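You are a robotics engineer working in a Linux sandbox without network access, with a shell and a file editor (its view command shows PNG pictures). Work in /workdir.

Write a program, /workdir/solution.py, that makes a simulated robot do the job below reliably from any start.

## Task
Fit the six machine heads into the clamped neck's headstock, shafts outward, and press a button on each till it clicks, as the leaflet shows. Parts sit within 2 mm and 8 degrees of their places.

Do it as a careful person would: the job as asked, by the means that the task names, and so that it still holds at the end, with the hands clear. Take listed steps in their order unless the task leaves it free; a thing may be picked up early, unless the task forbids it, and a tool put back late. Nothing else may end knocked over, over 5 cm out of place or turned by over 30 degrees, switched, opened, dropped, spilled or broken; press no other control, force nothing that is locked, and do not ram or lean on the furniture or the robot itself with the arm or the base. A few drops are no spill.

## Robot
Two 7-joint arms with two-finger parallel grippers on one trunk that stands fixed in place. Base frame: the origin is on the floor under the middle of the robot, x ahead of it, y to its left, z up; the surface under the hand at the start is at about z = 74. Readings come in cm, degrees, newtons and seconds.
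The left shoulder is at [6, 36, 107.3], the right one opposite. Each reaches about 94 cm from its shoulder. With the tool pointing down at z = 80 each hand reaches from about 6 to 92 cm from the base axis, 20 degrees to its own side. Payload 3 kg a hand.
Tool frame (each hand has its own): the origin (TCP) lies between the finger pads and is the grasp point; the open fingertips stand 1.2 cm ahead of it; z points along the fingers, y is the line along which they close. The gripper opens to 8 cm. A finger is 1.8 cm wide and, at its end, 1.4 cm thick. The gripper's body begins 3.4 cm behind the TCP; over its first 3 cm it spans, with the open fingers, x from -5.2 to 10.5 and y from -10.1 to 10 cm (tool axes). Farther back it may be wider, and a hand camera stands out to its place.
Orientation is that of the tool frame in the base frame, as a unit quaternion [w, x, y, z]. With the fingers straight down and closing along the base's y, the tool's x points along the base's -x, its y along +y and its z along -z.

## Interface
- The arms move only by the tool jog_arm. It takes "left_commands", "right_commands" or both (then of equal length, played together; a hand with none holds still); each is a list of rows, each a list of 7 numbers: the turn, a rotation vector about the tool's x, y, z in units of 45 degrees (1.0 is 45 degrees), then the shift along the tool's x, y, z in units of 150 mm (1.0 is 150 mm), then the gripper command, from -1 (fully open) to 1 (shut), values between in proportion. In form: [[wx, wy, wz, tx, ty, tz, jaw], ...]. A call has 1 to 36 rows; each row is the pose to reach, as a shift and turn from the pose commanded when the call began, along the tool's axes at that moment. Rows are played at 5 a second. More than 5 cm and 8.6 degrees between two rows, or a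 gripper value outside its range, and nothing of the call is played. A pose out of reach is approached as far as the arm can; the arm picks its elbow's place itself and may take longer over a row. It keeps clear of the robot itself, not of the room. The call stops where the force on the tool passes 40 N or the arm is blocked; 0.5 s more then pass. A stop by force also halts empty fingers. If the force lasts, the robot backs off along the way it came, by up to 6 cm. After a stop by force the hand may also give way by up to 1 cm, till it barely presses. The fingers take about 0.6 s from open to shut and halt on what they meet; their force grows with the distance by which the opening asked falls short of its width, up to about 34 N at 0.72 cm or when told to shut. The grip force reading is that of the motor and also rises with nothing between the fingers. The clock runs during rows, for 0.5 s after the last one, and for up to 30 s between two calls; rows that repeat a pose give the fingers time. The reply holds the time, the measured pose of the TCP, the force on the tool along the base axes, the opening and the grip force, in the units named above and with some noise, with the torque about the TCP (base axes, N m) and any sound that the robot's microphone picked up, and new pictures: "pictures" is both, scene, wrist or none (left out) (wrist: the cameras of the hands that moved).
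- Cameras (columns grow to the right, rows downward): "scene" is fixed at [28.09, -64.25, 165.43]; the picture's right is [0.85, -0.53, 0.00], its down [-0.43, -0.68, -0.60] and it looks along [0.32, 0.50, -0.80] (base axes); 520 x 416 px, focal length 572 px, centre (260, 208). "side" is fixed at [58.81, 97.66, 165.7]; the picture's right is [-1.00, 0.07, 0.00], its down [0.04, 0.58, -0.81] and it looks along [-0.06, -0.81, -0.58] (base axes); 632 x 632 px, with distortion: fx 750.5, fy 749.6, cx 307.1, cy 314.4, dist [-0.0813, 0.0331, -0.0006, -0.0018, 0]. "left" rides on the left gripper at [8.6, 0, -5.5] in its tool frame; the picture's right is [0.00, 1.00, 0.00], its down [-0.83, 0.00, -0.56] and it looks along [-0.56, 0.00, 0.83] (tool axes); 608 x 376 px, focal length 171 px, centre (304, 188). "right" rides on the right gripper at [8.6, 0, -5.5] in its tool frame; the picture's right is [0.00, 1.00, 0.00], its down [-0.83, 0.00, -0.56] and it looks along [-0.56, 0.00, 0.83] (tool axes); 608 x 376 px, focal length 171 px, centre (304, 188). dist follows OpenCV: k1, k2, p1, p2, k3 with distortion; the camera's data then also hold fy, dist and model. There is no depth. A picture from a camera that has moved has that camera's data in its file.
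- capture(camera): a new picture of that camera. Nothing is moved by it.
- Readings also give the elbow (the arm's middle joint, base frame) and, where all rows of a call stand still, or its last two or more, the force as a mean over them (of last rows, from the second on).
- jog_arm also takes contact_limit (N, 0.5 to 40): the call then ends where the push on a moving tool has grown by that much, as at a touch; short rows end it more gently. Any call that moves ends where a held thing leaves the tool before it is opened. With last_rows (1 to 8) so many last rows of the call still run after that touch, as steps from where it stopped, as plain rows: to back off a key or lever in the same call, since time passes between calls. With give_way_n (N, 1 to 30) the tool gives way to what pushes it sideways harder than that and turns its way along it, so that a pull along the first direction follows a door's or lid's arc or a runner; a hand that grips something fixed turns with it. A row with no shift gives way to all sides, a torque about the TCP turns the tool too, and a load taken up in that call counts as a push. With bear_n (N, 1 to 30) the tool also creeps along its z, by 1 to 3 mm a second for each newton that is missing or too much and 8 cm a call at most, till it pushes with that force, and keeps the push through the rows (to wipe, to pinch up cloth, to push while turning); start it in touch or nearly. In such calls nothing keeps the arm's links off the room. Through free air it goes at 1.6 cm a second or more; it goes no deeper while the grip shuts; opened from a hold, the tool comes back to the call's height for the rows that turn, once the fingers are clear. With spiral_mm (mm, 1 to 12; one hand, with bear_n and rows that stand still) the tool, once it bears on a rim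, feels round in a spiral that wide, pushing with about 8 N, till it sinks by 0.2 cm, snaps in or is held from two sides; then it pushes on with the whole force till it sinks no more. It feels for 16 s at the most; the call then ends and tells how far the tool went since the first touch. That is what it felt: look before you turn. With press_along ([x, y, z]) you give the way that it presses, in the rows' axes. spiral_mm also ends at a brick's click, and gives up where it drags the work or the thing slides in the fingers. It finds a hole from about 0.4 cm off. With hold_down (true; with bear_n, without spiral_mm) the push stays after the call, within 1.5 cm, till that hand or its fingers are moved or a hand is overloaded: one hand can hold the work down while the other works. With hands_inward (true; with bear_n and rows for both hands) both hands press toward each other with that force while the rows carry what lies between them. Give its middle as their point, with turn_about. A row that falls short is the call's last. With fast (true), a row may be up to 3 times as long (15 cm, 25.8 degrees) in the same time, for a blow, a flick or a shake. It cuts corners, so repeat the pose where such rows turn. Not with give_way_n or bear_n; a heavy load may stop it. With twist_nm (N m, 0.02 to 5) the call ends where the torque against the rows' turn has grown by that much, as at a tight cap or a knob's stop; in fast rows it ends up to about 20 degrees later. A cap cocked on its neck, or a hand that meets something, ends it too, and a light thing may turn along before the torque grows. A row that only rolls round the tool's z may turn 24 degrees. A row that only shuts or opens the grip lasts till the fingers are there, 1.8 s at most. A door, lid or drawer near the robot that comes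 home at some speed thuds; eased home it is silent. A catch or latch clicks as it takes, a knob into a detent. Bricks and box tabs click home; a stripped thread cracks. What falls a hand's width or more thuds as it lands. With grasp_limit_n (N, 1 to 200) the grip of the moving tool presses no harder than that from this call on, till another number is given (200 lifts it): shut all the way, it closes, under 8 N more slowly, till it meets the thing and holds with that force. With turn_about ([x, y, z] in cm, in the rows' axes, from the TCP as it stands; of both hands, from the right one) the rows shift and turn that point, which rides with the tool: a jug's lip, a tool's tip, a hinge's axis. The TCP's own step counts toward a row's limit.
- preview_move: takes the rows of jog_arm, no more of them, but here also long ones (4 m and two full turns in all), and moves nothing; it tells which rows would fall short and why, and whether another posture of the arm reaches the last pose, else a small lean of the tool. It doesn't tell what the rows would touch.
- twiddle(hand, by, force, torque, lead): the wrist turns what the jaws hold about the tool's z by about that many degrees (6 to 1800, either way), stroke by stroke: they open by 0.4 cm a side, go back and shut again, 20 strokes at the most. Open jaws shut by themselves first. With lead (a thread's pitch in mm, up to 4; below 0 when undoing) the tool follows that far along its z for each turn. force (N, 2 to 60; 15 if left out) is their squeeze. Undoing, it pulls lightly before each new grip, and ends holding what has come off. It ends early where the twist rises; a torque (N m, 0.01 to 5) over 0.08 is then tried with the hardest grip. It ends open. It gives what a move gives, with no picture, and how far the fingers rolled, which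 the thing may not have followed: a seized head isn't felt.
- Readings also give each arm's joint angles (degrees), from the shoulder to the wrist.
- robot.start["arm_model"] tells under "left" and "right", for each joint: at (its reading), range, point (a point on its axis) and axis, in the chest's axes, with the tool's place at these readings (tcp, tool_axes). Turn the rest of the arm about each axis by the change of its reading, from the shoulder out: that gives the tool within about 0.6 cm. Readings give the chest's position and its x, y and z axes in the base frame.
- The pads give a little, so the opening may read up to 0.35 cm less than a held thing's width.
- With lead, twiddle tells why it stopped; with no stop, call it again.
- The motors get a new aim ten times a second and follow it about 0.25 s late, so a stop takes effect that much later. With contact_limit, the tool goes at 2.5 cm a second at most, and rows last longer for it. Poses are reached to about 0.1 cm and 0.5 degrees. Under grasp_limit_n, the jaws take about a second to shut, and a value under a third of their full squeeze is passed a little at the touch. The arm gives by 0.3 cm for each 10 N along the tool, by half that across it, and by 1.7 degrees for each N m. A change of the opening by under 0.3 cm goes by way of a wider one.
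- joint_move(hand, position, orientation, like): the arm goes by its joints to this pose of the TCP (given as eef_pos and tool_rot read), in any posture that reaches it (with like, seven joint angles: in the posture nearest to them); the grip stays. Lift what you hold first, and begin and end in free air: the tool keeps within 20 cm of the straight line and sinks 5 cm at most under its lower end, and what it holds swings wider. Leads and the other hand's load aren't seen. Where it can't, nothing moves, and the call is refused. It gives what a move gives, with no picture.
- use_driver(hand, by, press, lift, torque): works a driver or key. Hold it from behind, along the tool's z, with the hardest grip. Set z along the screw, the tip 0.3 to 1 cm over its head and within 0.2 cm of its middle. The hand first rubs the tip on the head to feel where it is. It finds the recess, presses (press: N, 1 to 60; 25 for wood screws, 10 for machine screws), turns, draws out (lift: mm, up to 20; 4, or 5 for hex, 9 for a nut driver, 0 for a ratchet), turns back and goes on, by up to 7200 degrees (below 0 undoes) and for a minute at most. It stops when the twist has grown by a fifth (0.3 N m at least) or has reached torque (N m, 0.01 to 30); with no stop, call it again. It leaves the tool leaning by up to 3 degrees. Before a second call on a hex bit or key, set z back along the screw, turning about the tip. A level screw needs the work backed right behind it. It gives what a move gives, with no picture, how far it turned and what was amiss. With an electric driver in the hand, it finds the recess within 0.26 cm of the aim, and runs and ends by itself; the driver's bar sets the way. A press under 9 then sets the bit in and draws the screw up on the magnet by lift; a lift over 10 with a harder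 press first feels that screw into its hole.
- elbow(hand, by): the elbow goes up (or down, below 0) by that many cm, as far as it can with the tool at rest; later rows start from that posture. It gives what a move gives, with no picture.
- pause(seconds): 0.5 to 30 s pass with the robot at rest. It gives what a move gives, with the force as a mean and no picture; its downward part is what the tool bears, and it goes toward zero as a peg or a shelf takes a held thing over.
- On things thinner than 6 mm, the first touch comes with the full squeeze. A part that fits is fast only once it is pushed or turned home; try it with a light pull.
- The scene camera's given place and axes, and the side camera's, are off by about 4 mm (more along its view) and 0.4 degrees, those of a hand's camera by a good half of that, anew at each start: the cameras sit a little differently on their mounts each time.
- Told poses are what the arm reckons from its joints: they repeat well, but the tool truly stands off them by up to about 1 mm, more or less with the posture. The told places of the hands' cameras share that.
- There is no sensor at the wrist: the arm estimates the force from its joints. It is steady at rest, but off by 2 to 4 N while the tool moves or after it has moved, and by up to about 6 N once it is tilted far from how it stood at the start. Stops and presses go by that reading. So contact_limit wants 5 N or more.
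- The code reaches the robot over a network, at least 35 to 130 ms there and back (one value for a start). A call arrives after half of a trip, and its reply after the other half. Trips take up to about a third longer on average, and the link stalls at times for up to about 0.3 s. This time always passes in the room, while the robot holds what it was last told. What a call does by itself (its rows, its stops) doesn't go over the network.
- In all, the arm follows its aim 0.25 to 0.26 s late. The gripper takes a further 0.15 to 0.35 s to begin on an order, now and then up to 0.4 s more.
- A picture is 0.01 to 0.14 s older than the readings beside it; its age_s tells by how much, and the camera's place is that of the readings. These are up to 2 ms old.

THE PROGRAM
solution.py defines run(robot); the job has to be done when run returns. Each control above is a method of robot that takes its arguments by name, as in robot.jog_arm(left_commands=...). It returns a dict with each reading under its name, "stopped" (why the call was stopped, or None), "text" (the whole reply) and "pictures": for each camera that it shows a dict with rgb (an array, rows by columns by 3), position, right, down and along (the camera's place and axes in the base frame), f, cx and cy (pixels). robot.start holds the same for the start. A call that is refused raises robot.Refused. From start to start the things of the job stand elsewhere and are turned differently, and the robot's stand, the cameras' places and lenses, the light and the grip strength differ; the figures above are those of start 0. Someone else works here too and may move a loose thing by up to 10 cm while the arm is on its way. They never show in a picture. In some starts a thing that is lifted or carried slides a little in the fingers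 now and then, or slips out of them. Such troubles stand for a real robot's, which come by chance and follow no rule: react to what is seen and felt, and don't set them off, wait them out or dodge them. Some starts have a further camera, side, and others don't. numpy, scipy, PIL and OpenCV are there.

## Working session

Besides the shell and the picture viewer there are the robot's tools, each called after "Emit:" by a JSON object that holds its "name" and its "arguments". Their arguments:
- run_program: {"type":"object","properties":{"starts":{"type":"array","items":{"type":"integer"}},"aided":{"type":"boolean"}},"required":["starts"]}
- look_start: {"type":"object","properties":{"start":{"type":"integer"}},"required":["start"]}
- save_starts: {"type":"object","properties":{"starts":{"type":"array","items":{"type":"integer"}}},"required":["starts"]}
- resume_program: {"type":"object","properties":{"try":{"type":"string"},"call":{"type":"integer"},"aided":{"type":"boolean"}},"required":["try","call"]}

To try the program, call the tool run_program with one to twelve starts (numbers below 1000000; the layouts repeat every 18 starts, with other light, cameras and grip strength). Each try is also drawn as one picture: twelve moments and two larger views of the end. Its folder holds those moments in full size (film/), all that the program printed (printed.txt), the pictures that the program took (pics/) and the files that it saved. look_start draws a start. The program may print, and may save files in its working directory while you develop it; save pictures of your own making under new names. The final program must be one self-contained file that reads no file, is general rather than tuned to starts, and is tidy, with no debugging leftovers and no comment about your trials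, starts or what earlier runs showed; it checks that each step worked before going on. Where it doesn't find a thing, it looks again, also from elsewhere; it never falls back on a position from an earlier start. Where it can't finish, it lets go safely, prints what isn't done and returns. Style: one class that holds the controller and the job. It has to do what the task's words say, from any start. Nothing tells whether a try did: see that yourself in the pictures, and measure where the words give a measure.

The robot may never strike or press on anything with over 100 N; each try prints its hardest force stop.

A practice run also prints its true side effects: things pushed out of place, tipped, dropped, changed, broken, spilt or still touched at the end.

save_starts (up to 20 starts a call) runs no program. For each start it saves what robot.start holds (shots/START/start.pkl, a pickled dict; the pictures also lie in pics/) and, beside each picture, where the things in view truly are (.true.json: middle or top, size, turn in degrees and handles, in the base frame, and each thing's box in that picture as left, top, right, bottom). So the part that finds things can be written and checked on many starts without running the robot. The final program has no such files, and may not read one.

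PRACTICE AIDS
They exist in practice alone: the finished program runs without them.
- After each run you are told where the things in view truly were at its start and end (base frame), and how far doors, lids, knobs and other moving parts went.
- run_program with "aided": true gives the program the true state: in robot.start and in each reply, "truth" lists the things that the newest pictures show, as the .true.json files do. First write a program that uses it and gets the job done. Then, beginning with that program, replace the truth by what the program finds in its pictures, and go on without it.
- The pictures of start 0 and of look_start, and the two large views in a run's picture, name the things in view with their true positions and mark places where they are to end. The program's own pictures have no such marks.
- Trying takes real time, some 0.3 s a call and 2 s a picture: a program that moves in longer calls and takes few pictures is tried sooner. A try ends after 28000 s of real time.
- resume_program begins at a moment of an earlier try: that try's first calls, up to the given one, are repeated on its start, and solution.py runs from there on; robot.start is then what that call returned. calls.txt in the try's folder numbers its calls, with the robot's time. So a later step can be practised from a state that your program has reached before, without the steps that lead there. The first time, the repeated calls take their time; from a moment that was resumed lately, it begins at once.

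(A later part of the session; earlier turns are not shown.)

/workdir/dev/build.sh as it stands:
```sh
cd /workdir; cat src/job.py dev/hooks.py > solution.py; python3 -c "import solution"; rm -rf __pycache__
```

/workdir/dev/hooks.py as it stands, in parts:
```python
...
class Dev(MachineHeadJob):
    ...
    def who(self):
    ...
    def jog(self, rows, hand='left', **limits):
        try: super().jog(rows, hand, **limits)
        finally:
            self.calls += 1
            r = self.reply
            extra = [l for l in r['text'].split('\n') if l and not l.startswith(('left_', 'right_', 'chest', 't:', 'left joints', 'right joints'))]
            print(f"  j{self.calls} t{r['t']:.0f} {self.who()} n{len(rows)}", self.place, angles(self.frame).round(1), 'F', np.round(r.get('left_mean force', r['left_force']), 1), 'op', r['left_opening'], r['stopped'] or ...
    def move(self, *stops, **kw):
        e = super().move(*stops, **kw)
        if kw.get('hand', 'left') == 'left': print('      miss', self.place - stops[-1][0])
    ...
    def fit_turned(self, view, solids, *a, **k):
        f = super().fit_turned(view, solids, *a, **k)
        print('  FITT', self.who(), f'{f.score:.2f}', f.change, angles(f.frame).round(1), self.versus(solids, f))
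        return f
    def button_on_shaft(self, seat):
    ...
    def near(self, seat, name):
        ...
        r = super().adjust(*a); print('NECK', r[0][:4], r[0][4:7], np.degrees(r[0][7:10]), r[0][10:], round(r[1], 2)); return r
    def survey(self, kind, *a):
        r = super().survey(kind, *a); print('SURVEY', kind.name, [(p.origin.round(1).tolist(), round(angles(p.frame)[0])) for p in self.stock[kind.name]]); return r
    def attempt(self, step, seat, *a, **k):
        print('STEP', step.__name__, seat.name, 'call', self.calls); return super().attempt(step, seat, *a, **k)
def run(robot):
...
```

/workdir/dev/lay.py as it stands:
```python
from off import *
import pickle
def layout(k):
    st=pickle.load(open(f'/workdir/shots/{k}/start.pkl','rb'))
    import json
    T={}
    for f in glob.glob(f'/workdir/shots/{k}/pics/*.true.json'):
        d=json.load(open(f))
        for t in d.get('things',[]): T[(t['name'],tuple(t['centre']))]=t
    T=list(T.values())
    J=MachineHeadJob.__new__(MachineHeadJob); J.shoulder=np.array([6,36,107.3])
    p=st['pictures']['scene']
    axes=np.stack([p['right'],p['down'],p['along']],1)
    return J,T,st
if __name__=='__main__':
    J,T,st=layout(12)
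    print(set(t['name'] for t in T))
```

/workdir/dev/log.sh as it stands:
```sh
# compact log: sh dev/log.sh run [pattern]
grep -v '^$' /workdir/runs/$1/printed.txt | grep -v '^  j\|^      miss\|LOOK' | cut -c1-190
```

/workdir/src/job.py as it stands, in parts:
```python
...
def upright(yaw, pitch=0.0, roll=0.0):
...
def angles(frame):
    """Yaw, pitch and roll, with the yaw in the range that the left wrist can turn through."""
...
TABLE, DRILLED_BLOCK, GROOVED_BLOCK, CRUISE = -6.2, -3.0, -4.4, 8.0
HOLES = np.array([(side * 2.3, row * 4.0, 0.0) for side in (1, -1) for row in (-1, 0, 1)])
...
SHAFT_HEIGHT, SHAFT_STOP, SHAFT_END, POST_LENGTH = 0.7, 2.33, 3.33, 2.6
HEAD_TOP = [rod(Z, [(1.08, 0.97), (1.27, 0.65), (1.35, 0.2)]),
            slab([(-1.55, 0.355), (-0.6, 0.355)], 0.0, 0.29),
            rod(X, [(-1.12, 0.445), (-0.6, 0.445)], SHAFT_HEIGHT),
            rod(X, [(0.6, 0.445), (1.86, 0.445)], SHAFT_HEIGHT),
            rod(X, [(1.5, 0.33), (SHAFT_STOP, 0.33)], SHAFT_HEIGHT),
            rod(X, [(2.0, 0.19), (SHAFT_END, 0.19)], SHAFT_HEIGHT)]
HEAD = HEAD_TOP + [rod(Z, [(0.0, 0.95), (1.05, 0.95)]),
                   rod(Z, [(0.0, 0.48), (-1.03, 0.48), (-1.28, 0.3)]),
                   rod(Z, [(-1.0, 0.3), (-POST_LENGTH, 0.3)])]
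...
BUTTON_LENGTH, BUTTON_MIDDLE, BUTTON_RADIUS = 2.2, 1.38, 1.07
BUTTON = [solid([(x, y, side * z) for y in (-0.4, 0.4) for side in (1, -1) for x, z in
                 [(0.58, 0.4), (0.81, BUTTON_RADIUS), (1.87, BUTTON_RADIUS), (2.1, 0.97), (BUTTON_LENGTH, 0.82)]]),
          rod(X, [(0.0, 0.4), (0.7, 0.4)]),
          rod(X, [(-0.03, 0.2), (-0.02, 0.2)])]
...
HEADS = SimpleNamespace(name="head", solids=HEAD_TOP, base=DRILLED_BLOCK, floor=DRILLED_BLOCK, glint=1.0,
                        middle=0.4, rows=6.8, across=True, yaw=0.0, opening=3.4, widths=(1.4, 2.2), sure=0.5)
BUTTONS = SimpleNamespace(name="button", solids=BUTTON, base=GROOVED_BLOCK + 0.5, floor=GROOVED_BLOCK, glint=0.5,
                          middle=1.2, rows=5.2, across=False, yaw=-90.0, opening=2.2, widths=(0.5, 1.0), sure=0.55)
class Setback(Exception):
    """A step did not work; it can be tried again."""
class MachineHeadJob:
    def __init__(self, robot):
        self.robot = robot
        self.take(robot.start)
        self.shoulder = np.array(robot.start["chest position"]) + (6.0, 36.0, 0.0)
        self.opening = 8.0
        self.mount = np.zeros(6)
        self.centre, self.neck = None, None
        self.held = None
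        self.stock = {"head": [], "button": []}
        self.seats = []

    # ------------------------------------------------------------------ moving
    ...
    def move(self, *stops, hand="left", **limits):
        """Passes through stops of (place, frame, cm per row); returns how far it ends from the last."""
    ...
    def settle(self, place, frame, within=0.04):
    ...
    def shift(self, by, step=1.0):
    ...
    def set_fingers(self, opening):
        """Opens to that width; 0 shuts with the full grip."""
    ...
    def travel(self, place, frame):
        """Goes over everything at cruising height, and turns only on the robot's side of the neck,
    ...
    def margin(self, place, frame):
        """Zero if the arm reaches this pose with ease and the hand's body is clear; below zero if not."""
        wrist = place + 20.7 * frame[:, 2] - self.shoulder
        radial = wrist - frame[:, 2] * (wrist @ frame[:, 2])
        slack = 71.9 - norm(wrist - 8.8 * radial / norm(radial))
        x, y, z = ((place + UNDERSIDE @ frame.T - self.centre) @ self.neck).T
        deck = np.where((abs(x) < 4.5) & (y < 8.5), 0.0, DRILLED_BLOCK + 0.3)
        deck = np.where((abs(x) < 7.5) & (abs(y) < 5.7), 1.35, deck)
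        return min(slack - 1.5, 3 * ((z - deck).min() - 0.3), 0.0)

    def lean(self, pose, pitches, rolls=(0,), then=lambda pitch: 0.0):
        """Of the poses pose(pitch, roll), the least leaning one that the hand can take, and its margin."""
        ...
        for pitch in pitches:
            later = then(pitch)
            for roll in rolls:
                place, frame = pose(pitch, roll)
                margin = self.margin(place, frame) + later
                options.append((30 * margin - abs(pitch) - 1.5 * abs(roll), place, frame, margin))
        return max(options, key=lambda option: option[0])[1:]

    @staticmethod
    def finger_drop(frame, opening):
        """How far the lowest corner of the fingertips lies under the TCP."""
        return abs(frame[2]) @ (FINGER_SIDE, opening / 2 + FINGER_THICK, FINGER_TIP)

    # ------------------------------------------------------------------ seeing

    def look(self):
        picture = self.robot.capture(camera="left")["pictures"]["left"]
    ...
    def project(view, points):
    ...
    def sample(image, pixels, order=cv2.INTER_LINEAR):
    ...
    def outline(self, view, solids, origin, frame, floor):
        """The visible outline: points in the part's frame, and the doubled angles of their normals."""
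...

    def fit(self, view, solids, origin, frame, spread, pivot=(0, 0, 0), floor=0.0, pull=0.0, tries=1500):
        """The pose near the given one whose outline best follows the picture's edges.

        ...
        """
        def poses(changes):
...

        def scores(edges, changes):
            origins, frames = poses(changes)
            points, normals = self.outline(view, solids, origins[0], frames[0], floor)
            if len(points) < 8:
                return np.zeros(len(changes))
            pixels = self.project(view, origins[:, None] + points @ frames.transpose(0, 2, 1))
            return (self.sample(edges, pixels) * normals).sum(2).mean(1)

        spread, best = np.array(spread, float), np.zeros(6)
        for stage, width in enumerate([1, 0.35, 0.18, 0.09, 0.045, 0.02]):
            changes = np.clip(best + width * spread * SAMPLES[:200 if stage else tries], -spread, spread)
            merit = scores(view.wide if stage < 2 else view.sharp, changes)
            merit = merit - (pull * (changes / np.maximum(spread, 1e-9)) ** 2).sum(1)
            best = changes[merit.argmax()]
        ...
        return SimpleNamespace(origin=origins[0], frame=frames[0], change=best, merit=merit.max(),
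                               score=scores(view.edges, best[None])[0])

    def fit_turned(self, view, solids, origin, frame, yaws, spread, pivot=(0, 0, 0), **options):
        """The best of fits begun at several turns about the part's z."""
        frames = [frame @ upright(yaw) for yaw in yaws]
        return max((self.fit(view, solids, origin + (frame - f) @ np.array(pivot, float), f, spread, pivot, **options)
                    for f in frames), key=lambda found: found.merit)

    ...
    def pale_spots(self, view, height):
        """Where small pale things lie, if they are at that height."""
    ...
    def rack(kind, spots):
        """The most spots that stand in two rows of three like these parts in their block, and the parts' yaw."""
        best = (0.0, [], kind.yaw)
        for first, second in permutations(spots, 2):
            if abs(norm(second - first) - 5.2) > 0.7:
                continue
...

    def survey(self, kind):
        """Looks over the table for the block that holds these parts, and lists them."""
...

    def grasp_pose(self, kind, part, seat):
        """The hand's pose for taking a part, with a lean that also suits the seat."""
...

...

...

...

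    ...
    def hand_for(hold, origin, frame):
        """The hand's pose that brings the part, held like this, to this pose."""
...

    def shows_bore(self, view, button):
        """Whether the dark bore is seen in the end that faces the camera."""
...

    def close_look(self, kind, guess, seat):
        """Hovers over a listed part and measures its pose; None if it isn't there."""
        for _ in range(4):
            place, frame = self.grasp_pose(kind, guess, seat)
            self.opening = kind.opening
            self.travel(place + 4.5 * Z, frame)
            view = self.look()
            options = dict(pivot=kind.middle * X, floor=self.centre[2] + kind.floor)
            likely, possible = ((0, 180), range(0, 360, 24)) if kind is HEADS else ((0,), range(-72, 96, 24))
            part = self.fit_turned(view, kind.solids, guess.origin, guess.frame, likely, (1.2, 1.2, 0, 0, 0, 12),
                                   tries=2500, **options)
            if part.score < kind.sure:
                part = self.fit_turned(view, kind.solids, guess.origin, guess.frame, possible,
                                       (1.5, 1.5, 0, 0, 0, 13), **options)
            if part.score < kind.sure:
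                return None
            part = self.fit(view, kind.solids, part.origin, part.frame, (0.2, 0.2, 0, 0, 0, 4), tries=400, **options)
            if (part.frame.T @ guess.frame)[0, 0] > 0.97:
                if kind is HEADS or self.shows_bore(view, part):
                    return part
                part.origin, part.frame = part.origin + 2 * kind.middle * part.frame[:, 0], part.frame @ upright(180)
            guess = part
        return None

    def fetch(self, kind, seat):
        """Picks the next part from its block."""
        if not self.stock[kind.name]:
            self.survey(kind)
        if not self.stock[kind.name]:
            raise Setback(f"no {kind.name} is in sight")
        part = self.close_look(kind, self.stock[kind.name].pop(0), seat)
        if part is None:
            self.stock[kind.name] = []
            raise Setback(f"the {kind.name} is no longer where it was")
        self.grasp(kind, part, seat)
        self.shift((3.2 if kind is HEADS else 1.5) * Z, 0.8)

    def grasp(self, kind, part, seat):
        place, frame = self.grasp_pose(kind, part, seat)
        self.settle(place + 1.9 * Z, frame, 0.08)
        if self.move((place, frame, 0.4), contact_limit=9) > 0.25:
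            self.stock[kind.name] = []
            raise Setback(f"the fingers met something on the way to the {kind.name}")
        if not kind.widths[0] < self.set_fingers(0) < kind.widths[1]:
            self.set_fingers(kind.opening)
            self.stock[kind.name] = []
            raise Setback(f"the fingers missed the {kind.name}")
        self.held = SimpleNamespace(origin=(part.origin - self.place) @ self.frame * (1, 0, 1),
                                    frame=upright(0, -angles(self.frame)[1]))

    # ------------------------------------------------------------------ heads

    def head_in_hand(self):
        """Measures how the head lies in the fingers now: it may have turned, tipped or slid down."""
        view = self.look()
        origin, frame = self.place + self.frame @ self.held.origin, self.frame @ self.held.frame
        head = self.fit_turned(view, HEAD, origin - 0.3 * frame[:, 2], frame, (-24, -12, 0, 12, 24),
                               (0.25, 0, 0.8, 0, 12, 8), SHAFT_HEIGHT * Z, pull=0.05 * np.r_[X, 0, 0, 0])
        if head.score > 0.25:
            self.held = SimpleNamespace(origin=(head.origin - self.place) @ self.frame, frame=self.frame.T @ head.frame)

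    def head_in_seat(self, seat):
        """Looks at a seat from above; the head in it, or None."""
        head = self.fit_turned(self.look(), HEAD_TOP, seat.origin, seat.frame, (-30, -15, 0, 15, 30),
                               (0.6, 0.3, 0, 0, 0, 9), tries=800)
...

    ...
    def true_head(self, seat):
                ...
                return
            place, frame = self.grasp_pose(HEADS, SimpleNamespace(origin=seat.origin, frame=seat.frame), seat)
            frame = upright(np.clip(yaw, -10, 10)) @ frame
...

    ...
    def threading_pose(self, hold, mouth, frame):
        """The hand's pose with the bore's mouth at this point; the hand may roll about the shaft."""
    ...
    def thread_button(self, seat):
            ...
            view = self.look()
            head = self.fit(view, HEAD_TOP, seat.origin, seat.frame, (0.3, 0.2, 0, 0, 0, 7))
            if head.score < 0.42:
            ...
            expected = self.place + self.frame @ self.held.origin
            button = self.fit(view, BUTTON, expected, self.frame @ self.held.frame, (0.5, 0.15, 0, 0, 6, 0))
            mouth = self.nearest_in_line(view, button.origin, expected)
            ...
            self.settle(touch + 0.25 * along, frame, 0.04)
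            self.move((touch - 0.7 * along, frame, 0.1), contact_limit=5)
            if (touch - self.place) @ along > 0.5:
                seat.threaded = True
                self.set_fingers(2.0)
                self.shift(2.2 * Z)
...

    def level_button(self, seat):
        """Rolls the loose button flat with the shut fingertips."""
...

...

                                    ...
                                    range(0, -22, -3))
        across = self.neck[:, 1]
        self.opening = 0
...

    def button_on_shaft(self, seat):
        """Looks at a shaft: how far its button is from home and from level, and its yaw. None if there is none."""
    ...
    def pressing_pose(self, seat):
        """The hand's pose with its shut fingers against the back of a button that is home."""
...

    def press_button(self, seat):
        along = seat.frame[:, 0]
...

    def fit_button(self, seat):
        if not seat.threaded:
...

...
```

```bash
cd /workdir && cat > dev/ed.py <<'EOF'
import re
P='/workdir/src/job.py'
class Ed:
    def __init__(s,p=P): s.p=p; s.s=open(p).read()
    def sub(s,a,b,n=1):
        assert s.s.count(a)==n,(a,s.s.count(a))
        s.s=s.s.replace(a,b)
    def between(s,a,b,new):
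        i=s.s.index(a); j=s.s.index(b,i); s.s=s.s[:i]+new+s.s[j:]
    def save(s): open(s.p,'w').write(s.s)
EOF
cd dev && python3 - <<'EOF'
from ed import *
e=Ed()
e.sub('''    def fit(self, view, solids, origin, frame, spread, pivot=(0, 0, 0), floor=0.0, pull=0.0, tries=1500):
        """The pose near the given one whose outline best follows the picture's edges.''','''    def fit(self, views, solids, origin, frame, spread, pivot=(0, 0, 0), floor=0.0, pull=0.0, tries=1500):
        """The pose near the given one whose outline best follows the edges in the pictures.''')
e.between('        def scores(edges, changes):','        spread, best =','''        def scores(edges, changes):
            origins, frames = poses(changes)
            total = np.zeros(len(changes))
            for view in views:
                points, normals = self.outline(view, solids, origins[0], frames[0], floor)
                if len(points) >= 8:
                    pixels = self.project(view, origins[:, None] + points @ frames.transpose(0, 2, 1))
                    total += (self.sample(getattr(view, edges), pixels) * normals).sum(2).mean(1)
            return total / len(views)

''')
e.sub('scores(view.wide if stage < 2 else view.sharp, changes)','scores("wide" if stage < 2 else "sharp", changes)')
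e.sub('scores(view.edges, best[None])','scores("edges", best[None])')
e.sub('def fit_turned(self, view,','def fit_turned(self, views,')
e.sub('max((self.fit(view, solids, origin +','max((self.fit(views, solids, origin +')
e.sub('''        deck = np.where((abs(x) < 7.5) & (abs(y) < 5.7), 1.35, deck)
''','''        deck = np.where((abs(x) < 7.3) & (abs(y) < 5.7), np.where(abs(x) < 3.8, 1.35, 1.15), deck)
''')
e.between('    def survey(','    def grasp_pose(','''    def sightings(self, x, y):
        """Looks down from both sides of a place; where small pale things are, with their heights."""
        level, eyes, spots = self.centre[2] + GROOVED_BLOCK, [], []
        for side in (5, -5):
            self.travel(self.centre + self.neck @ (x, y + side, 21), self.neck)
            view = self.look()
            eyes.append(view.eye)
            spots.append(self.pale_spots(view, level))
        base, found = eyes[1] - eyes[0], []
        for first, second in product(*spots):
            parallax = (first - second) @ base / (base @ base)
            if norm(first - second - parallax * base) < 0.6 and abs(parallax) < 0.2:
                found.append((first + parallax * eyes[0]) / (1 + parallax))
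        return [spot for spot in found if norm(spot - self.centre) < 45]

    def survey(self, kind):
        """Looks over the table for the block that holds these parts, and lists them."""
        wanted = sum(not getattr(seat, kind.name) for seat in self.seats)
        height, best = self.centre[2] + kind.base, ([], kind.yaw)
        for x, y in ((-6, 22), (-16, 22), (4, 18), (-6, 34), (-18, 6)):
            spots = [s for s in self.sightings(x + 6 * (kind is BUTTONS), y) if abs(s[2] - height - kind.glint) < 1.3]
            best = max(best, self.rack(kind, spots), key=lambda rack: len(rack[0]))
            if len(best[0]) >= wanted:
                break
        spots, yaw = best
        frame = upright(yaw)
        self.stock[kind.name] = [SimpleNamespace(origin=np.r_[s[:2], height] - kind.middle * frame[:, 0], frame=frame)
                                 for s in sorted(spots, key=lambda s: norm(s - self.shoulder))]

''')
e.sub('''        best = (0.0, [], kind.yaw)
        for first''','''        best, spots = (0.0, [], kind.yaw), [spot * (1, 1, 0) for spot in spots]
        for first''')
e.between('    def grasp_pose(','    @staticmethod\n    def hand_for','''    def grasp_pose(self, kind, part, seat, shallow=0.0):
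        """The hand's pose for taking a part, with a lean that also suits the seat, and its margin."""
        yaw = angles(part.frame)[0]

        def pose(pitch, roll):
            frame, up = upright(yaw, pitch, roll), upright(yaw, 0, roll)[:, 2]
            if kind is HEADS:
                place = part.origin + 0.7 * Z + 0.75 * frame[:, 2]
            else:
                foot = part.origin + part.frame @ (BUTTON_MIDDLE, 0, -BUTTON_RADIUS)
                place = foot + (1.52 + shallow) * up + 0.6 * frame[:, 2]
            short = self.centre[2] + kind.floor + 0.2 + self.finger_drop(frame, kind.opening) - place[2]
            return place + max(short, 0) * up, frame

        def at_seat(pitch):
            place, frame = pose(pitch, 0)
            hold = SimpleNamespace(origin=(part.origin - place) @ frame, frame=upright(0, -pitch))
            if kind is HEADS:
                return self.margin(*self.hand_for(hold, seat.origin, seat.frame))
            return self.threading_pose(hold, seat.origin + seat.frame @ (SHAFT_END + 0.5, 0, SHAFT_HEIGHT), seat.frame)[2]

        rolls = (0,) if kind is HEADS else range(-12, 13, 2)
        return self.lean(pose, range(-18, 22, 3), rolls, at_seat)

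''')
e.between('    def shows_bore(','    def fetch(','''    def close_look(self, kind, guess, seat):
        """Measures a listed part's pose from beside and above it; None if it isn't there."""
        for _ in range(3):
            place, frame, _ = self.grasp_pose(kind, guess, seat)
            aside = np.copysign(7, (self.shoulder - place) @ frame[:, 1]) * upright(angles(frame)[0])[:, 1]
            self.opening = kind.opening
            self.travel(place + aside + 6.5 * Z, frame)
            views = [self.look()]
            self.move((place + 4.5 * Z, frame, 2.5))
            views.append(self.look())
            options = dict(pivot=kind.middle * X, floor=self.centre[2] + kind.floor)
            for yaws in ((0, 180), range(0, 360, 24)):
                part = self.fit_turned(views, kind.solids, guess.origin, guess.frame, yaws, (1.3, 1.3, 0, 0, 0, 12),
                                       tries=2500, **options)
                if part.score > kind.sure:
                    break
            else:
                return None
            if (part.frame.T @ guess.frame)[0, 0] > 0.97:
                return self.fit(views[1:], kind.solids, part.origin, part.frame, (0.2, 0.2, 0, 0, 0, 4), **options)
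            guess = part
        return None

''')
e.sub('''        place, frame = self.grasp_pose(kind, part, seat)
        self.settle''','''        place, frame, _ = self.grasp_pose(kind, part, seat)
        self.settle''')
e.sub('place, frame = self.grasp_pose(HEADS,','place, frame, _ = self.grasp_pose(HEADS,')
e.sub('''        view = self.look()
        origin, frame = self.place + self.frame @ self.held.origin, self.frame @ self.held.frame
        head = self.fit_turned(view, HEAD''','''        origin, frame = self.place + self.frame @ self.held.origin, self.frame @ self.held.frame
        head = self.fit_turned([self.look()], HEAD''')
e.sub('self.fit_turned(self.look(), HEAD_TOP','self.fit_turned([self.look()], HEAD_TOP')
e.sub('self.fit(view, HEAD_TOP','self.fit([view], HEAD_TOP',2)
e.sub('self.fit(view, BUTTON','self.fit([view], BUTTON',2)
e.sub('''            self.move((touch - 0.7 * along, frame, 0.1), contact_limit=5)
            if (touch - self.place) @ along > 0.5:
                seat.threaded = True
''','''            self.move((touch - 0.82 * along, frame, 0.1), contact_limit=5)
            if (touch - self.place) @ along > 0.5:
                seat.threaded = True
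                if "snap" in self.reply["text"]:
                    self.shift(0.25 * along, 0.1)
''')
e.sub('across = self.neck[:, 1]','across = -self.neck[:, 1]')
e.between('    def press_button(','    def fit_button(','''    def inspect_button(self, seat):
        """Brings the shut fingers down behind the button, and looks at it from there."""
        place, frame = self.pressing_pose(seat)
        self.opening = 0
        self.travel(place + seat.frame[:, 0] + 2.2 * Z, frame)
        self.move((place + seat.frame[:, 0], frame, 0.6))
        return self.button_on_shaft(seat)

    def push_button(self, seat, depth, sideways=0.0):
        """Presses on the button's back, and may drag it sideways; returns whether it clicked."""
        along, across, _ = seat.frame.T
        place, frame = self.pressing_pose(seat)
        self.settle(place + 0.7 * along, frame, 0.08)
        self.move((place - depth * along, frame, 0.12), (place - depth * along + sideways * across, frame, 0.06))
        clicked = "snap" in self.reply["text"]
        self.shift(1.0 * along, 0.4)
        return clicked

    def press_button(self, seat):
        for _ in range(3):
            self.level_button(seat)
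            button = self.inspect_button(seat)
            if button is None:
                seat.threaded = False
                raise Setback("the button is not on the shaft")
            if abs(button.roll) < 10:
                break
            self.shift(2.5 * Z)
        else:
            raise Setback("the button does not lie level")
        seat.button = any(self.push_button(seat, depth) for depth in (0.15, 0.25, 0.35))
        if not seat.button:
            raise Setback("the button did not click")
        self.centre_button(seat)

    def centre_button(self, seat):
        """A head has play in its hole: swings it by its button till it points straight out."""
        for _ in range(4):
            button = self.button_on_shaft(seat)
            if button is None or abs(button.aside) < 0.08:
                break
            self.push_button(seat, 0.12, -1.2 * button.aside)
        self.shift(2.5 * Z)

''')
e.save()
h=Ed('/workdir/dev/hooks.py')
h.sub('''r['stopped'] or '', extra or '')''','''r['stopped'] or '', extra or '')
            w = self.who()
            if any(k in w for k in ('thread_button', 'level_button', 'push_button')) and getattr(self, 'seat', None): print('      true', w.split('<')[0], self.near(self.seat, 'button'))''')
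h.sub("print('STEP', step","self.seat = seat; print('STEP', step")
h.sub('''        f = super().fit_turned(view, solids, *a, **k)
''','''        f = super().fit_turned(view, solids, *a, **k)
        if len(view) == 2 and len(a[2]) == 2: print('  FLIP', [round(float(super(Dev, self).fit_turned(view, solids, a[0], a[1], (y,), *a[3:], **k).merit), 2) for y in a[2]])
''')
h.sub('''    def survey(self, kind, *a):''','''    def sightings(self, *a):
        r = super().sightings(*a); print('SIGHT', [p.round(1).tolist() for p in r]); return r
    def survey(self, kind, *a):''')
h.save()
EOF
cat > t.py <<'EOF'
from lay import *
N={0:(60.7,-7),1:(65.7,3),2:(60.7,-12),3:(65.7,-7),4:(65.7,-2),7:(60.7,-7),8:(65.7,-2),9:(70.7,-2),10:(60.7,-7),11:(65.7,-12),12:(65.7,-7),13:(60.7,-7),14:(65.7,-7),15:(60.7,-2)}
for k in range(18):
    J,T,st=layout(k)
    J.centre=np.r_[N.get(k,(65.7,-2)),80.22]; J.neck=np.eye(3)
    seats=[SimpleNamespace(origin=J.centre+h,frame=upright(0 if h[0]>0 else 180)) for h in HOLES]
    B=sorted([t for t in T if 'button' in t['name']],key=lambda t:norm(t['centre']-J.shoulder))
    c=np.array([t['centre'] for t in B]); 
    yaw=J.rack(BUTTONS,list(c))[1]; out=[]
    for t,s in zip(B,seats):
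        p=SimpleNamespace(origin=t['centre']-1.1*upright(yaw)[:,0],frame=upright(yaw))
        pl,fr,m=J.grasp_pose(BUTTONS,p,s); a=angles(fr)
        o=f'{a[1]:.0f},{a[2]:.0f}'+(f' z{pl[2]:.1f}' if pl[2]>77.45 else '')+(f' m{m:.1f}' if m<0 else '')
        if m<0:
            pl,fr,m=J.grasp_pose(BUTTONS,p,s,.8); a=angles(fr); o+=f' [sh {a[1]:.0f},{a[2]:.0f} m{m:.1f}]'
        out.append(o)
    print(k,round(yaw),len(B),' | '.join(out))
EOF
python3 t.py
```

```text
0 -88 6 0,0 | 0,0 | 0,0 | 0,4 | 0,8 z77.6 | -6,12 z77.8
1 -100 6 0,0 | 0,0 | 0,0 | 0,0 | 0,0 | 0,0
2 -95 6 0,0 | 0,0 | 0,0 | 0,0 | 0,0 | 0,0
3 -105 6 0,0 | 0,0 | 0,0 | 0,0 | 0,0 | 0,0
4 -92 6 0,0 | 0,0 | 0,0 | 0,0 | 0,0 | 0,0
5 -101 6 0,0 | 0,0 | 0,0 | 0,0 | 0,0 | 0,0
6 -122 6 -15,2 z77.5 m-0.8 [sh -3,0 m-0.5] | -12,0 | 0,0 | -12,-4 z77.6 | -12,0 | 0,0
7 -74 6 0,0 | 0,0 | 0,0 | -3,-6 z77.6 | 0,0 | -3,0
8 -118 6 0,0 | 0,0 | 0,0 | 0,0 | 0,0 | 0,0
9 -101 6 -6,0 | 0,0 | 0,0 | 0,0 | 0,0 | 0,0
10 -54 6 0,0 | 0,0 | 0,0 | 0,0 | 0,0 | -9,0
11 -59 6 -9,0 m-0.1 [sh -9,0 m0.0] | 0,0 | 0,0 | -3,0 m-0.1 [sh -3,0 m0.0] | -6,-0 | -15,6 z77.7
12 -73 6 0,0 | -3,-6 z77.6 | 0,0 | -12,-8 z77.8 m-0.2 [sh -9,-4 m0.0] | -6,0 | -15,-2 z77.5 m-1.7 [sh -18,-0 m-0.9]
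13 -73 6 0,0 | 0,0 | 0,0 | 0,0 | 0,0 | 0,0
14 -86 6 0,0 | 0,0 | 0,0 | 0,0 | 0,0 | 0,0
15 -71 6 0,0 | 0,0 | 0,0 | 0,0 | 0,0 | 0,0
16 -94 6 0,0 | 0,0 | 0,0 | 0,0 | 0,0 | -3,0
17 -94 6 0,0 | -15,0 z77.5 | 0,0 m-3.4 [sh 0,0 m-1.0] | 0,0 | -15,0 z77.5 | -3,-12 z77.8 m-1.7 [sh 0,-2 m-0.8]
```

```bash
cd /workdir/dev && python3 - <<'EOF'
from ed import *
e=Ed()
e.between('    def fetch(','    # ------------------------------------------------------------------ heads','''    def fetch(self, kind, seat):
        """Picks the next part from its block."""
        stock, self.stock[kind.name] = self.stock[kind.name] or self.survey(kind), []
        if not stock:
            raise Setback(f"no {kind.name} is in sight")
        part = self.close_look(kind, stock[0], seat)
        if kind is BUTTONS and self.grasp_pose(kind, part, seat)[2] < -0.5:
            part = self.draw_nearer(part, seat)
        self.grasp(kind, part, seat)
        self.stock[kind.name] = stock[1:]
        self.emptied.append(part.origin)
        self.shift((3.2 if kind is HEADS else 1.5) * Z, 0.8)

    def draw_nearer(self, button, seat):
        """Slides a button that is hard to reach along its groove, to where one was taken before."""
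        for place in self.emptied:
            ahead, aside, _ = (place - button.origin) @ button.frame
            if 2 < abs(ahead) < 6.5 and abs(aside) < 1:
                self.grasp(BUTTONS, button, seat, shallow=0.8)
                self.shift(ahead * button.frame[:, 0] + 0.1 * Z, 0.3)
                self.set_fingers(BUTTONS.opening)
                self.shift(3 * Z)
                button.origin = button.origin + ahead * button.frame[:, 0]
                return self.close_look(BUTTONS, button, seat)
        return button

    def grasp(self, kind, part, seat, shallow=0.0):
        place, frame, _ = self.grasp_pose(kind, part, seat, shallow)
        self.settle(place + 1.9 * Z, frame, 0.12)
        if self.move((place, frame, 0.4), contact_limit=9) > 0.25:
            raise Setback(f"the fingers met something on the way to the {kind.name}")
        if not kind.widths[0] < self.set_fingers(0) < kind.widths[1]:
            self.set_fingers(kind.opening)
            raise Setback(f"the fingers missed the {kind.name}")
        self.held = SimpleNamespace(origin=(part.origin - self.place) @ self.frame * (1, 0, 1),
                                    frame=upright(0, -angles(self.frame)[1]))

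''')
e.sub('''beside and above it; None if it isn't there."""''','''beside and above it."""''')
e.sub('''            else:
                return None
            if (part.frame''','''            else:
                break
            if (part.frame''')
e.sub('''            guess = part
        return None
''','''            guess = part
        raise Setback(f"the {kind.name} is no longer where it was")
''')
e.sub('''        self.stock[kind.name] = [SimpleNamespace(origin=np.r_[s[:2], height] - kind.middle * frame[:, 0], frame=frame)
                                 for s in sorted(spots, key=lambda s: norm(s - self.shoulder))]
''','''        return [SimpleNamespace(origin=np.r_[s[:2], height] - kind.middle * frame[:, 0], frame=frame)
                for s in sorted(spots, key=lambda s: norm(s + height * Z - self.shoulder))]
''')
e.sub('''        self.seats = []
''','''        self.emptied = []
        self.seats = []
''')
e.save()
h=Ed('/workdir/dev/hooks.py')
h.sub("for p in self.stock[kind.name]]","for p in r]")
h.save()
EOF
cd ..; sh dev/build.sh
```

```text
(no output)
```

Emit:
{"name": "run_program", "arguments": {"starts": [12,11,17,6], "aided": true}}

```text
start 12: the program ran to its end; ended at 531 s after 315 calls; force stops 0; side effects: none; picture: runs/015_start12/film.png
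truly, at the start (base frame, cm): machine head middle [47.3, 19.4, 76.6], turned -81.0 degrees; machine head middle [48.2, 14.2, 76.6], turned -81.0 degrees; machine head middle [49.0, 9.1, 76.6], turned -81.0 degrees; machine head middle [54.0, 20.5, 76.6], turned -81.0 degrees; machine head middle [54.9, 15.3, 76.6], turned -81.0 degrees; machine head middle [55.7, 10.2, 76.6], turned -81.0 degrees; tuning button middle [72.5, 8.2, 76.3], turned -73.0 degrees; tuning button middle [74.0, 3.2, 76.3], turned -73.0 degrees; tuning button middle [75.5, -1.8, 76.3], turned -73.0 degrees; tuning button middle [77.4, 9.7, 76.3], turned -73.0 degrees; tuning button middle [79.0, 4.7, 76.3], turned -73.0 degrees; tuning button middle [80.5, -0.2, 76.3], turned -73.0 degrees; drilled walnut block middle [51.6, 14.8, 75.6], turned -81.0 degrees
truly, at the end (base frame, cm): machine head middle [68.9, -11.0, 79.6], turned -89.0 degrees; machine head middle [68.9, -7.0, 79.6], turned -89.0 degrees; machine head middle [62.5, -11.0, 79.6], turned 91.0 degrees; machine head middle [68.9, -3.0, 79.6], turned -90.0 degrees; machine head middle [62.5, -7.0, 79.6], turned 90.0 degrees; machine head middle [62.5, -3.0, 79.6], turned 90.0 degrees; tuning button middle [71.4, -10.9, 80.9], turned 91.0 degrees; tuning button middle [71.4, -6.9, 80.9], turned 91.0 degrees; tuning button middle [60.0, -7.0, 80.9], turned 90.0 degrees; tuning button middle [71.4, -3.0, 80.9], turned 90.0 degrees; tuning button middle [60.0, -11.0, 80.9], turned 91.0 degrees; tuning button middle [60.0, -3.0, 80.9], turned 90.0 degrees; drilled walnut block middle [51.6, 14.8, 75.6], turned -81.0 degrees; grooved walnut block middle [76.6, 4.0, 74.9], turned -72.0 degrees

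start 11: the program ran to its end; ended at 579 s after 354 calls; force stops 0; side effects: none; picture: runs/015_start11/film.png
truly, at the start (base frame, cm): machine head middle [53.9, 12.7, 76.6], turned -83.0 degrees; machine head middle [54.5, 7.6, 76.6], turned -83.0 degrees; machine head middle [55.1, 2.4, 76.6], turned -83.0 degrees; machine head middle [60.7, 13.5, 76.6], turned -83.0 degrees; machine head middle [61.3, 8.4, 76.6], turned -83.0 degrees; machine head middle [61.9, 3.2, 76.6], turned -83.0 degrees; tuning button middle [75.1, 16.6, 76.3], turned -59.0 degrees; tuning button middle [77.8, 12.1, 76.3], turned -59.0 degrees; tuning button middle [80.5, 7.7, 76.3], turned -59.0 degrees; tuning button middle [79.6, 19.3, 76.3], turned -59.0 degrees; tuning button middle [82.3, 14.8, 76.3], turned -59.0 degrees; tuning button middle [85.0, 10.4, 76.3], turned -59.0 degrees; drilled walnut block middle [58.0, 8.0, 75.6], turned -83.0 degrees
truly, at the end (base frame, cm): machine head middle [68.9, -16.0, 79.6], turned -88.0 degrees; machine head middle [68.9, -12.0, 79.6], turned -90.0 degrees; machine head middle [62.5, -16.0, 79.6], turned 90.0 degrees; machine head middle [68.9, -8.0, 79.6], turned -91.0 degrees; machine head middle [62.5, -12.0, 79.6], turned 91.0 degrees; machine head middle [62.5, -8.0, 79.6], turned 90.0 degrees; tuning button middle [71.4, -15.9, 80.9], turned 92.0 degrees; tuning button middle [71.4, -8.0, 80.9], turned 89.0 degrees; tuning button middle [60.0, -12.1, 80.9], turned 91.0 degrees; tuning button middle [71.4, -12.0, 80.9], turned 90.0 degrees; tuning button middle [60.0, -16.0, 80.9], turned 90.0 degrees; tuning button middle [60.0, -8.0, 80.9], turned 90.0 degrees; drilled walnut block middle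 [58.0, 8.0, 75.6], turned -83.0 degrees; grooved walnut block middle [79.9, 13.4, 74.9], turned -58.0 degrees

start 17: the program ran to its end; ended at 510 s after 306 calls; force stops 0; side effects: none; picture: runs/015_start17/film.png
truly, at the start (base frame, cm): machine head middle [50.8, 19.5, 76.6], turned -122.0 degrees; machine head middle [48.1, 15.0, 76.6], turned -122.0 degrees; machine head middle [45.4, 10.6, 76.6], turned -122.0 degrees; machine head middle [56.6, 15.9, 76.6], turned -122.0 degrees; machine head middle [53.9, 11.5, 76.6], turned -122.0 degrees; machine head middle [51.2, 7.0, 76.6], turned -122.0 degrees; tuning button middle [65.6, 12.0, 76.3], turned -94.0 degrees; tuning button middle [65.2, 6.8, 76.3], turned -94.0 degrees; tuning button middle [64.9, 1.6, 76.3], turned -94.0 degrees; tuning button middle [70.8, 11.6, 76.3], turned -94.0 degrees; tuning button middle [70.4, 6.4, 76.3], turned -94.0 degrees; tuning button middle [70.1, 1.2, 76.3], turned -94.0 degrees
truly, at the end (base frame, cm): machine head middle [63.9, -8.0, 79.6], turned -90.0 degrees; machine head middle [63.9, -12.0, 79.6], turned -89.0 degrees; machine head middle [63.9, -16.0, 79.6], turned -89.0 degrees; machine head middle [57.5, -8.0, 79.6], turned 89.0 degrees; machine head middle [57.5, -12.0, 79.6], turned 91.0 degrees; machine head middle [57.5, -16.0, 79.6], turned 90.0 degrees; tuning button middle [66.4, -16.0, 80.9], turned 91.0 degrees; tuning button middle [66.4, -12.0, 80.9], turned 91.0 degrees; tuning button middle [66.4, -8.0, 80.9], turned 90.0 degrees; tuning button middle [55.0, -16.0, 80.9], turned 90.0 degrees; tuning button middle [55.0, -12.1, 80.9], turned 91.0 degrees; tuning button middle [55.0, -7.9, 80.9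], turned 89.0 degrees; drilled walnut block middle [51.0, 13.2, 75.6], turned -122.0 degrees; grooved walnut block middle [67.8, 6.6, 74.9], turned -94.0 degrees

start 6: the program ran to its end; ended at 622 s after 379 calls; force stops 2, the hardest at 40 N; side effects: none; picture: runs/015_start6/film.png
truly, at the start (base frame, cm): machine head middle [48.1, 12.4, 76.6], turned -64.0 degrees; machine head middle [50.4, 7.8, 76.6], turned -64.0 degrees; machine head middle [52.7, 3.1, 76.6], turned -64.0 degrees; machine head middle [54.2, 15.5, 76.6], turned -64.0 degrees; machine head middle [56.5, 10.8, 76.6], turned -64.0 degrees; machine head middle [58.8, 6.1, 76.6], turned -64.0 degrees; tuning button middle [75.2, 13.0, 76.3], turned -121.0 degrees; tuning button middle [72.5, 8.6, 76.3], turned -121.0 degrees; tuning button middle [69.8, 4.1, 76.3], turned -121.0 degrees; tuning button middle [79.6, 10.3, 76.3], turned -121.0 degrees; tuning button middle [76.9, 5.9, 76.3], turned -121.0 degrees; tuning button middle [74.2, 1.4, 76.3], turned -121.0 degrees; drilled walnut block middle [53.6, 9.3, 75.6], turned -64.0 degrees
truly, at the end (base frame, cm): machine head middle [63.9, -21.0, 79.6], turned -90.0 degrees; machine head middle [63.9, -13.0, 79.6], turned -91.0 degrees; machine head middle [57.5, -17.0, 79.6], turned 91.0 degrees; machine head middle [63.9, -17.0, 79.6], turned -90.0 degrees; machine head middle [57.5, -21.0, 79.6], turned 90.0 degrees; machine head middle [57.5, -13.0, 79.6], turned 89.0 degrees; tuning button middle [66.4, -13.1, 80.9], turned 89.0 degrees; tuning button middle [66.4, -17.0, 80.9], turned 90.0 degrees; tuning button middle [66.4, -21.0, 80.9], turned 90.0 degrees; tuning button middle [44.6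, -9.3, 75.1], turned -163.0 degrees; tuning button middle [55.0, -17.0, 80.9], turned 91.0 degrees; tuning button middle [55.0, -21.0, 80.9], turned 90.0 degrees; drilled walnut block middle [53.6, 9.3, 75.6], turned -64.0 degrees; grooved walnut block middle [74.7, 7.2, 74.9], turned -121.0 degrees
```

```bash
cd /workdir; cat > dev/full.sh <<'EOF'
# joined log between two patterns: sh dev/full.sh run from to
grep -v '^$' /workdir/runs/$1/printed.txt | sed -n "/$2/,/$3/p" | awk '/^      (miss|true)/{printf " %s", $0; next}{printf "\n%s", $0}' | sed 's/  */ /g; s/array//g; s/left hand out of reach, approached as far as the arm can/OOR/' | cut -c1-${4:-230}
EOF
for s in 12 11 17 6; do echo == $s; sh dev/log.sh 015_start$s | grep 'SHAFT\|hole [0-9]:\|END\|CRASH' | sed 's/array//; s/  */ /g' ; sh dev/log.sh 015_start$s | grep FLIP | tr -d '\n' | sed 's/ *FLIP//g'; echo; done
```

```text
== 12
 SHAFT far hole 1 {'gap': 0.18, 'aside': -0.04, 'roll': 0.36} [(([ 3.6 , -0.09, 0.69]), 90.0, 91, [80.5, 81.3])]
 SHAFT far hole 1 {'gap': 0.13, 'aside': 0.02, 'roll': 1.0} [(([3.4 , 0.01, 0.69]), 91.0, 90, [80.5, 81.4])]
 SHAFT far hole 2 {'gap': 0.14, 'aside': 0.01, 'roll': -0.44} [(([3.62, 0.01, 0.69]), 90.0, 90, [80.5, 81.3])]
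 SHAFT far hole 2 {'gap': 0.05, 'aside': 0.04, 'roll': 1.04} [(([3.42, 0.01, 0.69]), 91.0, 90, [80.5, 81.4])]
 SHAFT far hole 3 {'gap': 0.16, 'aside': -0.07, 'roll': -0.23} [(([ 3.65, -0.09, 0.69]), 90.0, 90, [80.5, 81.3])]
 SHAFT far hole 3 {'gap': 0.03, 'aside': -0.04, 'roll': -0.35} [(([ 3.45, -0.09, 0.69]), 90.0, 90, [80.5, 81.4])]
 SHAFT near hole 1 {'gap': 0.11, 'aside': -0.07, 'roll': 3.29} [(([ 3.6 , -0.09, 0.69]), 89.0, 90, [80.5, 81.3])]
 SHAFT near hole 1 {'gap': 0.04, 'aside': -0.09, 'roll': 0.88} [(([ 3.4 , -0.09, 0.69]), 89.0, 90, [80.5, 81.4])]
 SHAFT near hole 1 {'gap': -0.0, 'aside': 0.04, 'roll': 4.66} [(([3.4 , 0.01, 0.69]), 91.0, 90, [80.5, 81.4])]
 SHAFT near hole 2 {'gap': 0.13, 'aside': -0.0, 'roll': 0.99} [(([3.58, 0.01, 0.69]), 90.0, 91, [80.5, 81.3])]
 SHAFT near hole 2 {'gap': 0.02, 'aside': 0.04, 'roll': 4.18} [(([3.38, 0.01, 0.69]), 90.0, 90, [80.5, 81.4])]
 SHAFT near hole 3 {'gap': 0.16, 'aside': -0.13, 'roll': 4.51} [(([ 3.65, -0.09, 0.69]), 89.0, 90, [80.5, 81.3])]
 SHAFT near hole 3 {'gap': -0.0, 'aside': -0.13, 'roll': 3.63} [(([ 3.35, -0.09, 0.69]), 89.0, 90, [80.5, 81.4])]
 SHAFT near hole 3 {'gap': 0.03, 'aside': -0.03, 'roll': 0.36} [(([3.35, 0.01, 0.69]), 90.0, 90, [80.5, 81.4])]
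END [(1, 1), (1, 1), (1, 1), (1, 1), (1, 1), (1, 1)] t 531.2 cpu 19
 [0.96, 0.54] [0.98, 0.55] [0.96, 0.56] [0.97, 0.55] [0.95, 0.57] [0.98, 0.59] [1.14, 1.03] [1.04, 0.88] [1.18, 0.99] [1.01, 0.96] [0.86, 0.7] [0.88, 0.74] [1.1, 0.96]
== 11
 SHAFT far hole 1 {'gap': 0.25, 'aside': -0.1, 'roll': -0.38} [(([ 3.62, -0.05, 0.77]), 89.0, 91, [80.5, 81.3])]
 SHAFT far hole 1 {'gap': 0.33, 'aside': -0.11, 'roll': -1.68} [(([ 3.42, -0.05, 0.77]), 89.0, 90, [80.5, 81.4])]
 SHAFT far hole 1 {'gap': 0.33, 'aside': -0.1, 'roll': -1.09} [(([ 3.42, -0.05, 0.77]), 90.0, 90, [80.5, 81.4])]
 SHAFT far hole 1 {'gap': 0.32, 'aside': 0.07, 'roll': -1.62} [(([3.42, 0.05, 0.77]), 92.0, 90, [80.5, 81.4])]
 SHAFT far hole 2 {'gap': 0.39, 'aside': 0.08, 'roll': 0.37} [(([3.64, 0.05, 0.77]), 90.0, 91, [80.5, 81.3])]
 SHAFT far hole 2 {'gap': 0.27, 'aside': 0.09, 'roll': 1.06} [(([3.44, 0.05, 0.77]), 91.0, 90, [80.5, 81.4])]
 SHAFT far hole 2 {'gap': 0.16, 'aside': -0.01, 'roll': 0.35} [(([ 3.44, -0.05, 0.77]), 90.0, 90, [80.5, 81.4])]
 SHAFT far hole 3 {'gap': 0.25, 'aside': -0.21, 'roll': -1.68} [(([ 3.65, -0.15, 0.77]), 88.0, 91, [80.5, 81.3])]
 SHAFT far hole 3 {'gap': 0.08, 'aside': -0.06, 'roll': 0.64} [(([ 3.45, -0.05, 0.77]), 89.0, 90, [80.5, 81.4])]
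 SHAFT near hole 1 {'gap': 0.08, 'aside': -0.02, 'roll': -0.3} [(([3.58, 0.01, 0.77]), 90.0, 90, [80.5, 81.3])]
 SHAFT near hole 1 {'gap': 0.02, 'aside': 0.09, 'roll': 0.4} [(([3.38, 0.11, 0.77]), 91.0, 90, [80.5, 81.4])]
 SHAFT near hole 1 {'gap': 0.06, 'aside': 0.02, 'roll': -0.75} [(([3.38, 0.01, 0.77]), 90.0, 90, [80.5, 81.4])]
 SHAFT near hole 2 {'gap': -0.01, 'aside': -0.08, 'roll': 13.91} [(([ 3.56, -0.09, 0.77]), 89.0, 91, [80.5, 81.3])]
 SHAFT near hole 2 {'gap': 0.07, 'aside': 0.04, 'roll': -0.24} [(([3.56, 0.01, 0.77]), 91.0, 91, [80.5, 81.3])]
 SHAFT near hole 2 {'gap': 0.06, 'aside': 0.08, 'roll': 0.46} [(([3.36, 0.11, 0.77]), 91.0, 90, [80.5, 81.4])]
 SHAFT near hole 3 {'gap': 0.01, 'aside': -0.01, 'roll': 5.09} [(([3.55, 0.01, 0.77]), 89.0, 90, [80.5, 81.3])]
 SHAFT near hole 3 {'gap': 0.01, 'aside': 0.01, 'roll': -0.03} [(([3.35, 0.01, 0.77]), 90.0, 90, [80.5, 81.4])]
END [(1, 1), (1, 1), (1, 1), (1, 1), (1, 1), (1, 1)] t 578.5 cpu 20
 [0.86, 0.49] [0.92, 0.53] [0.87, 0.53] [0.87, 0.51] [0.86, 0.54] [0.92, 0.56] [1.26, 1.23] [1.25, 1.12] [1.28, 1.17] [1.27, 1.18] [1.24, 1.18] [1.15, 1.1]
== 17
 SHAFT far hole 1 {'gap': 0.25, 'aside': 0.03, 'roll': 0.23} [(([3.61, 0.06, 0.67]), 90.0, 90, [80.5, 81.3])]
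 SHAFT far hole 1 {'gap': 0.06, 'aside': 0.1, 'roll': 1.11} [(([3.41, 0.16, 0.67]), 91.0, 90, [80.5, 81.4])]
 SHAFT far hole 1 {'gap': 0.07, 'aside': 0.04, 'roll': -0.13} [(([3.41, 0.06, 0.67]), 91.0, 90, [80.5, 81.4])]
 SHAFT far hole 2 {'gap': 0.2, 'aside': 0.04, 'roll': 0.33} [(([3.6 , 0.16, 0.67]), 91.0, 90, [80.5, 81.3])]
 SHAFT far hole 2 {'gap': 0.05, 'aside': 0.16, 'roll': -0.69} [(([3.4 , 0.16, 0.67]), 92.0, 90, [80.5, 81.4])]
 SHAFT far hole 2 {'gap': 0.05, 'aside': -0.09, 'roll': -0.65} [(([ 3.4 , -0.04, 0.67]), 89.0, 90, [80.5, 81.4])]
 SHAFT far hole 2 {'gap': 0.04, 'aside': 0.07, 'roll': 2.2} [(([3.4 , 0.06, 0.67]), 91.0, 90, [80.5, 81.4])]
 SHAFT far hole 3 {'gap': 0.19, 'aside': 0.05, 'roll': 0.94} [(([3.6 , 0.16, 0.67]), 90.0, 90, [80.5, 81.3])]
 SHAFT far hole 3 {'gap': 0.1, 'aside': 0.03, 'roll': 0.64} [(([3.4 , 0.06, 0.67]), 90.0, 90, [80.5, 81.4])]
 SHAFT near hole 1 {'gap': 0.28, 'aside': -0.01, 'roll': 2.78} [(([ 3.69, -0.04, 0.67]), 89.0, 90, [80.5, 81.3])]
 SHAFT near hole 1 {'gap': 0.06, 'aside': 0.04, 'roll': -1.56} [(([ 3.39, -0.04, 0.67]), 90.0, 90, [80.5, 81.4])]
 SHAFT near hole 2 {'gap': 0.1, 'aside': 0.05, 'roll': 5.78} [(([ 3.6 , -0.04, 0.67]), 90.0, 91, [80.5, 81.3])]
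 SHAFT near hole 2 {'gap': 0.03, 'aside': 0.05, 'roll': -0.6} [(([3.4 , 0.06, 0.67]), 91.0, 90, [80.5, 81.4])]
 SHAFT near hole 3 {'gap': 0.13, 'aside': -0.08, 'roll': 0.83} [(([ 3.6 , -0.04, 0.67]), 89.0, 90, [80.5, 81.3])]
 SHAFT near hole 3 {'gap': 0.0, 'aside': -0.04, 'roll': 7.2} [(([ 3.4 , -0.14, 0.67]), 89.0, 90, [80.5, 81.4])]
END [(1, 1), (1, 1), (1, 1), (1, 1), (1, 1), (1, 1)] t 510.1 cpu 17
 [1.09, 0.57] [1.1, 0.56] [1.15, 0.55] [1.08, 0.66] [1.11, 0.61] [1.11, 0.61] [1.28, 1.03] [1.17, 0.93] [1.08, 0.95] [1.25, 0.95] [1.11, 0.93] [0.97, 0.84]
== 6
far hole 1: the head is no longer where it was
 SHAFT far hole 1 {'gap': 0.45, 'aside': -0.14, 'roll': -4.05} [(([ 3.54, -0.19, 0.64]), 89.0, 90, [80.5, 81.3])]
 SHAFT far hole 1 {'gap': 0.23, 'aside': -0.1, 'roll': -2.78} [(([ 3.34, -0.19, 0.64]), 89.0, 90, [80.5, 81.4])]
 SHAFT far hole 1 {'gap': 0.26, 'aside': -0.01, 'roll': -1.09} [(([ 3.34, -0.09, 0.64]), 90.0, 90, [80.5, 81.4])]
 SHAFT far hole 2 {'gap': 0.2, 'aside': -0.08, 'roll': -0.47} [(([ 3.56, -0.09, 0.64]), 89.0, 90, [80.5, 81.3])]
 SHAFT far hole 2 {'gap': 0.07, 'aside': -0.03, 'roll': 0.15} [(([ 3.36, -0.09, 0.64]), 90.0, 90, [80.5, 81.4])]
 SHAFT far hole 3 {'gap': 0.09, 'aside': -0.14, 'roll': 0.15} [(([ 3.57, -0.19, 0.64]), 87.0, 90, [80.5, 81.3])]
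far hole 3: the arm was stopped: stopped in row 9 (left hand): the force on the tool passed its limit at 40 N (the readings are from after the stop); the commanded pose is now the measured o
 SHAFT far hole 3 {'gap': 0.04, 'aside': -0.24, 'roll': -1.74} [(([ 3.37, -0.19, 0.64]), 88.0, 90, [80.5, 81.4])]
far hole 3: the button did not click
 SHAFT far hole 3 {'gap': 0.06, 'aside': -0.11, 'roll': -1.43} [(([ 3.47, -0.19, 0.64]), 89.0, 90, [80.5, 81.4])]
far hole 3: the arm was stopped: stopped in row 2 (left hand): the force on the tool passed its limit at 40 N (the readings are from after the stop); the commanded pose is now the measured o
 SHAFT near hole 1 {'gap': 0.13, 'aside': -0.04, 'roll': -1.78} [(([3.66, 0.04, 0.64]), 90.0, 90, [80.5, 81.3])]
 SHAFT near hole 1 {'gap': 0.04, 'aside': 0.03, 'roll': 5.04} [(([3.46, 0.04, 0.64]), 90.0, 90, [80.5, 81.4])]
 SHAFT near hole 2 {'gap': 0.29, 'aside': -0.14, 'roll': 1.46} [(([ 3.74, -0.16, 0.64]), 88.0, 91, [80.5, 81.3])]
 SHAFT near hole 2 {'gap': 0.0, 'aside': -0.2, 'roll': -2.21} [(([ 3.44, -0.16, 0.64]), 87.0, 90, [80.5, 81.4])]
 SHAFT near hole 2 {'gap': 0.11, 'aside': 0.06, 'roll': 1.24} [(([3.44, 0.04, 0.64]), 91.0, 90, [80.5, 81.4])]
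near hole 3: the part slipped out of the fingers
near hole 3: no button is in sight
near hole 3: no button is in sight
END [(1, 1), (1, 1), (1, 0), (1, 1), (1, 1), (1, 0)] t 622.0 cpu 21
 [0.18, 0.6] [1.02, 0.57] [1.09, 0.62] [1.07, 0.58] [1.01, 0.63] [1.01, 0.6] [1.04, 0.68] [1.12, 1.02] [1.19, 0.98] [1.24, 1.03] [1.08, 1.01] [1.18, 0.96] [1.15, 0.99]
```

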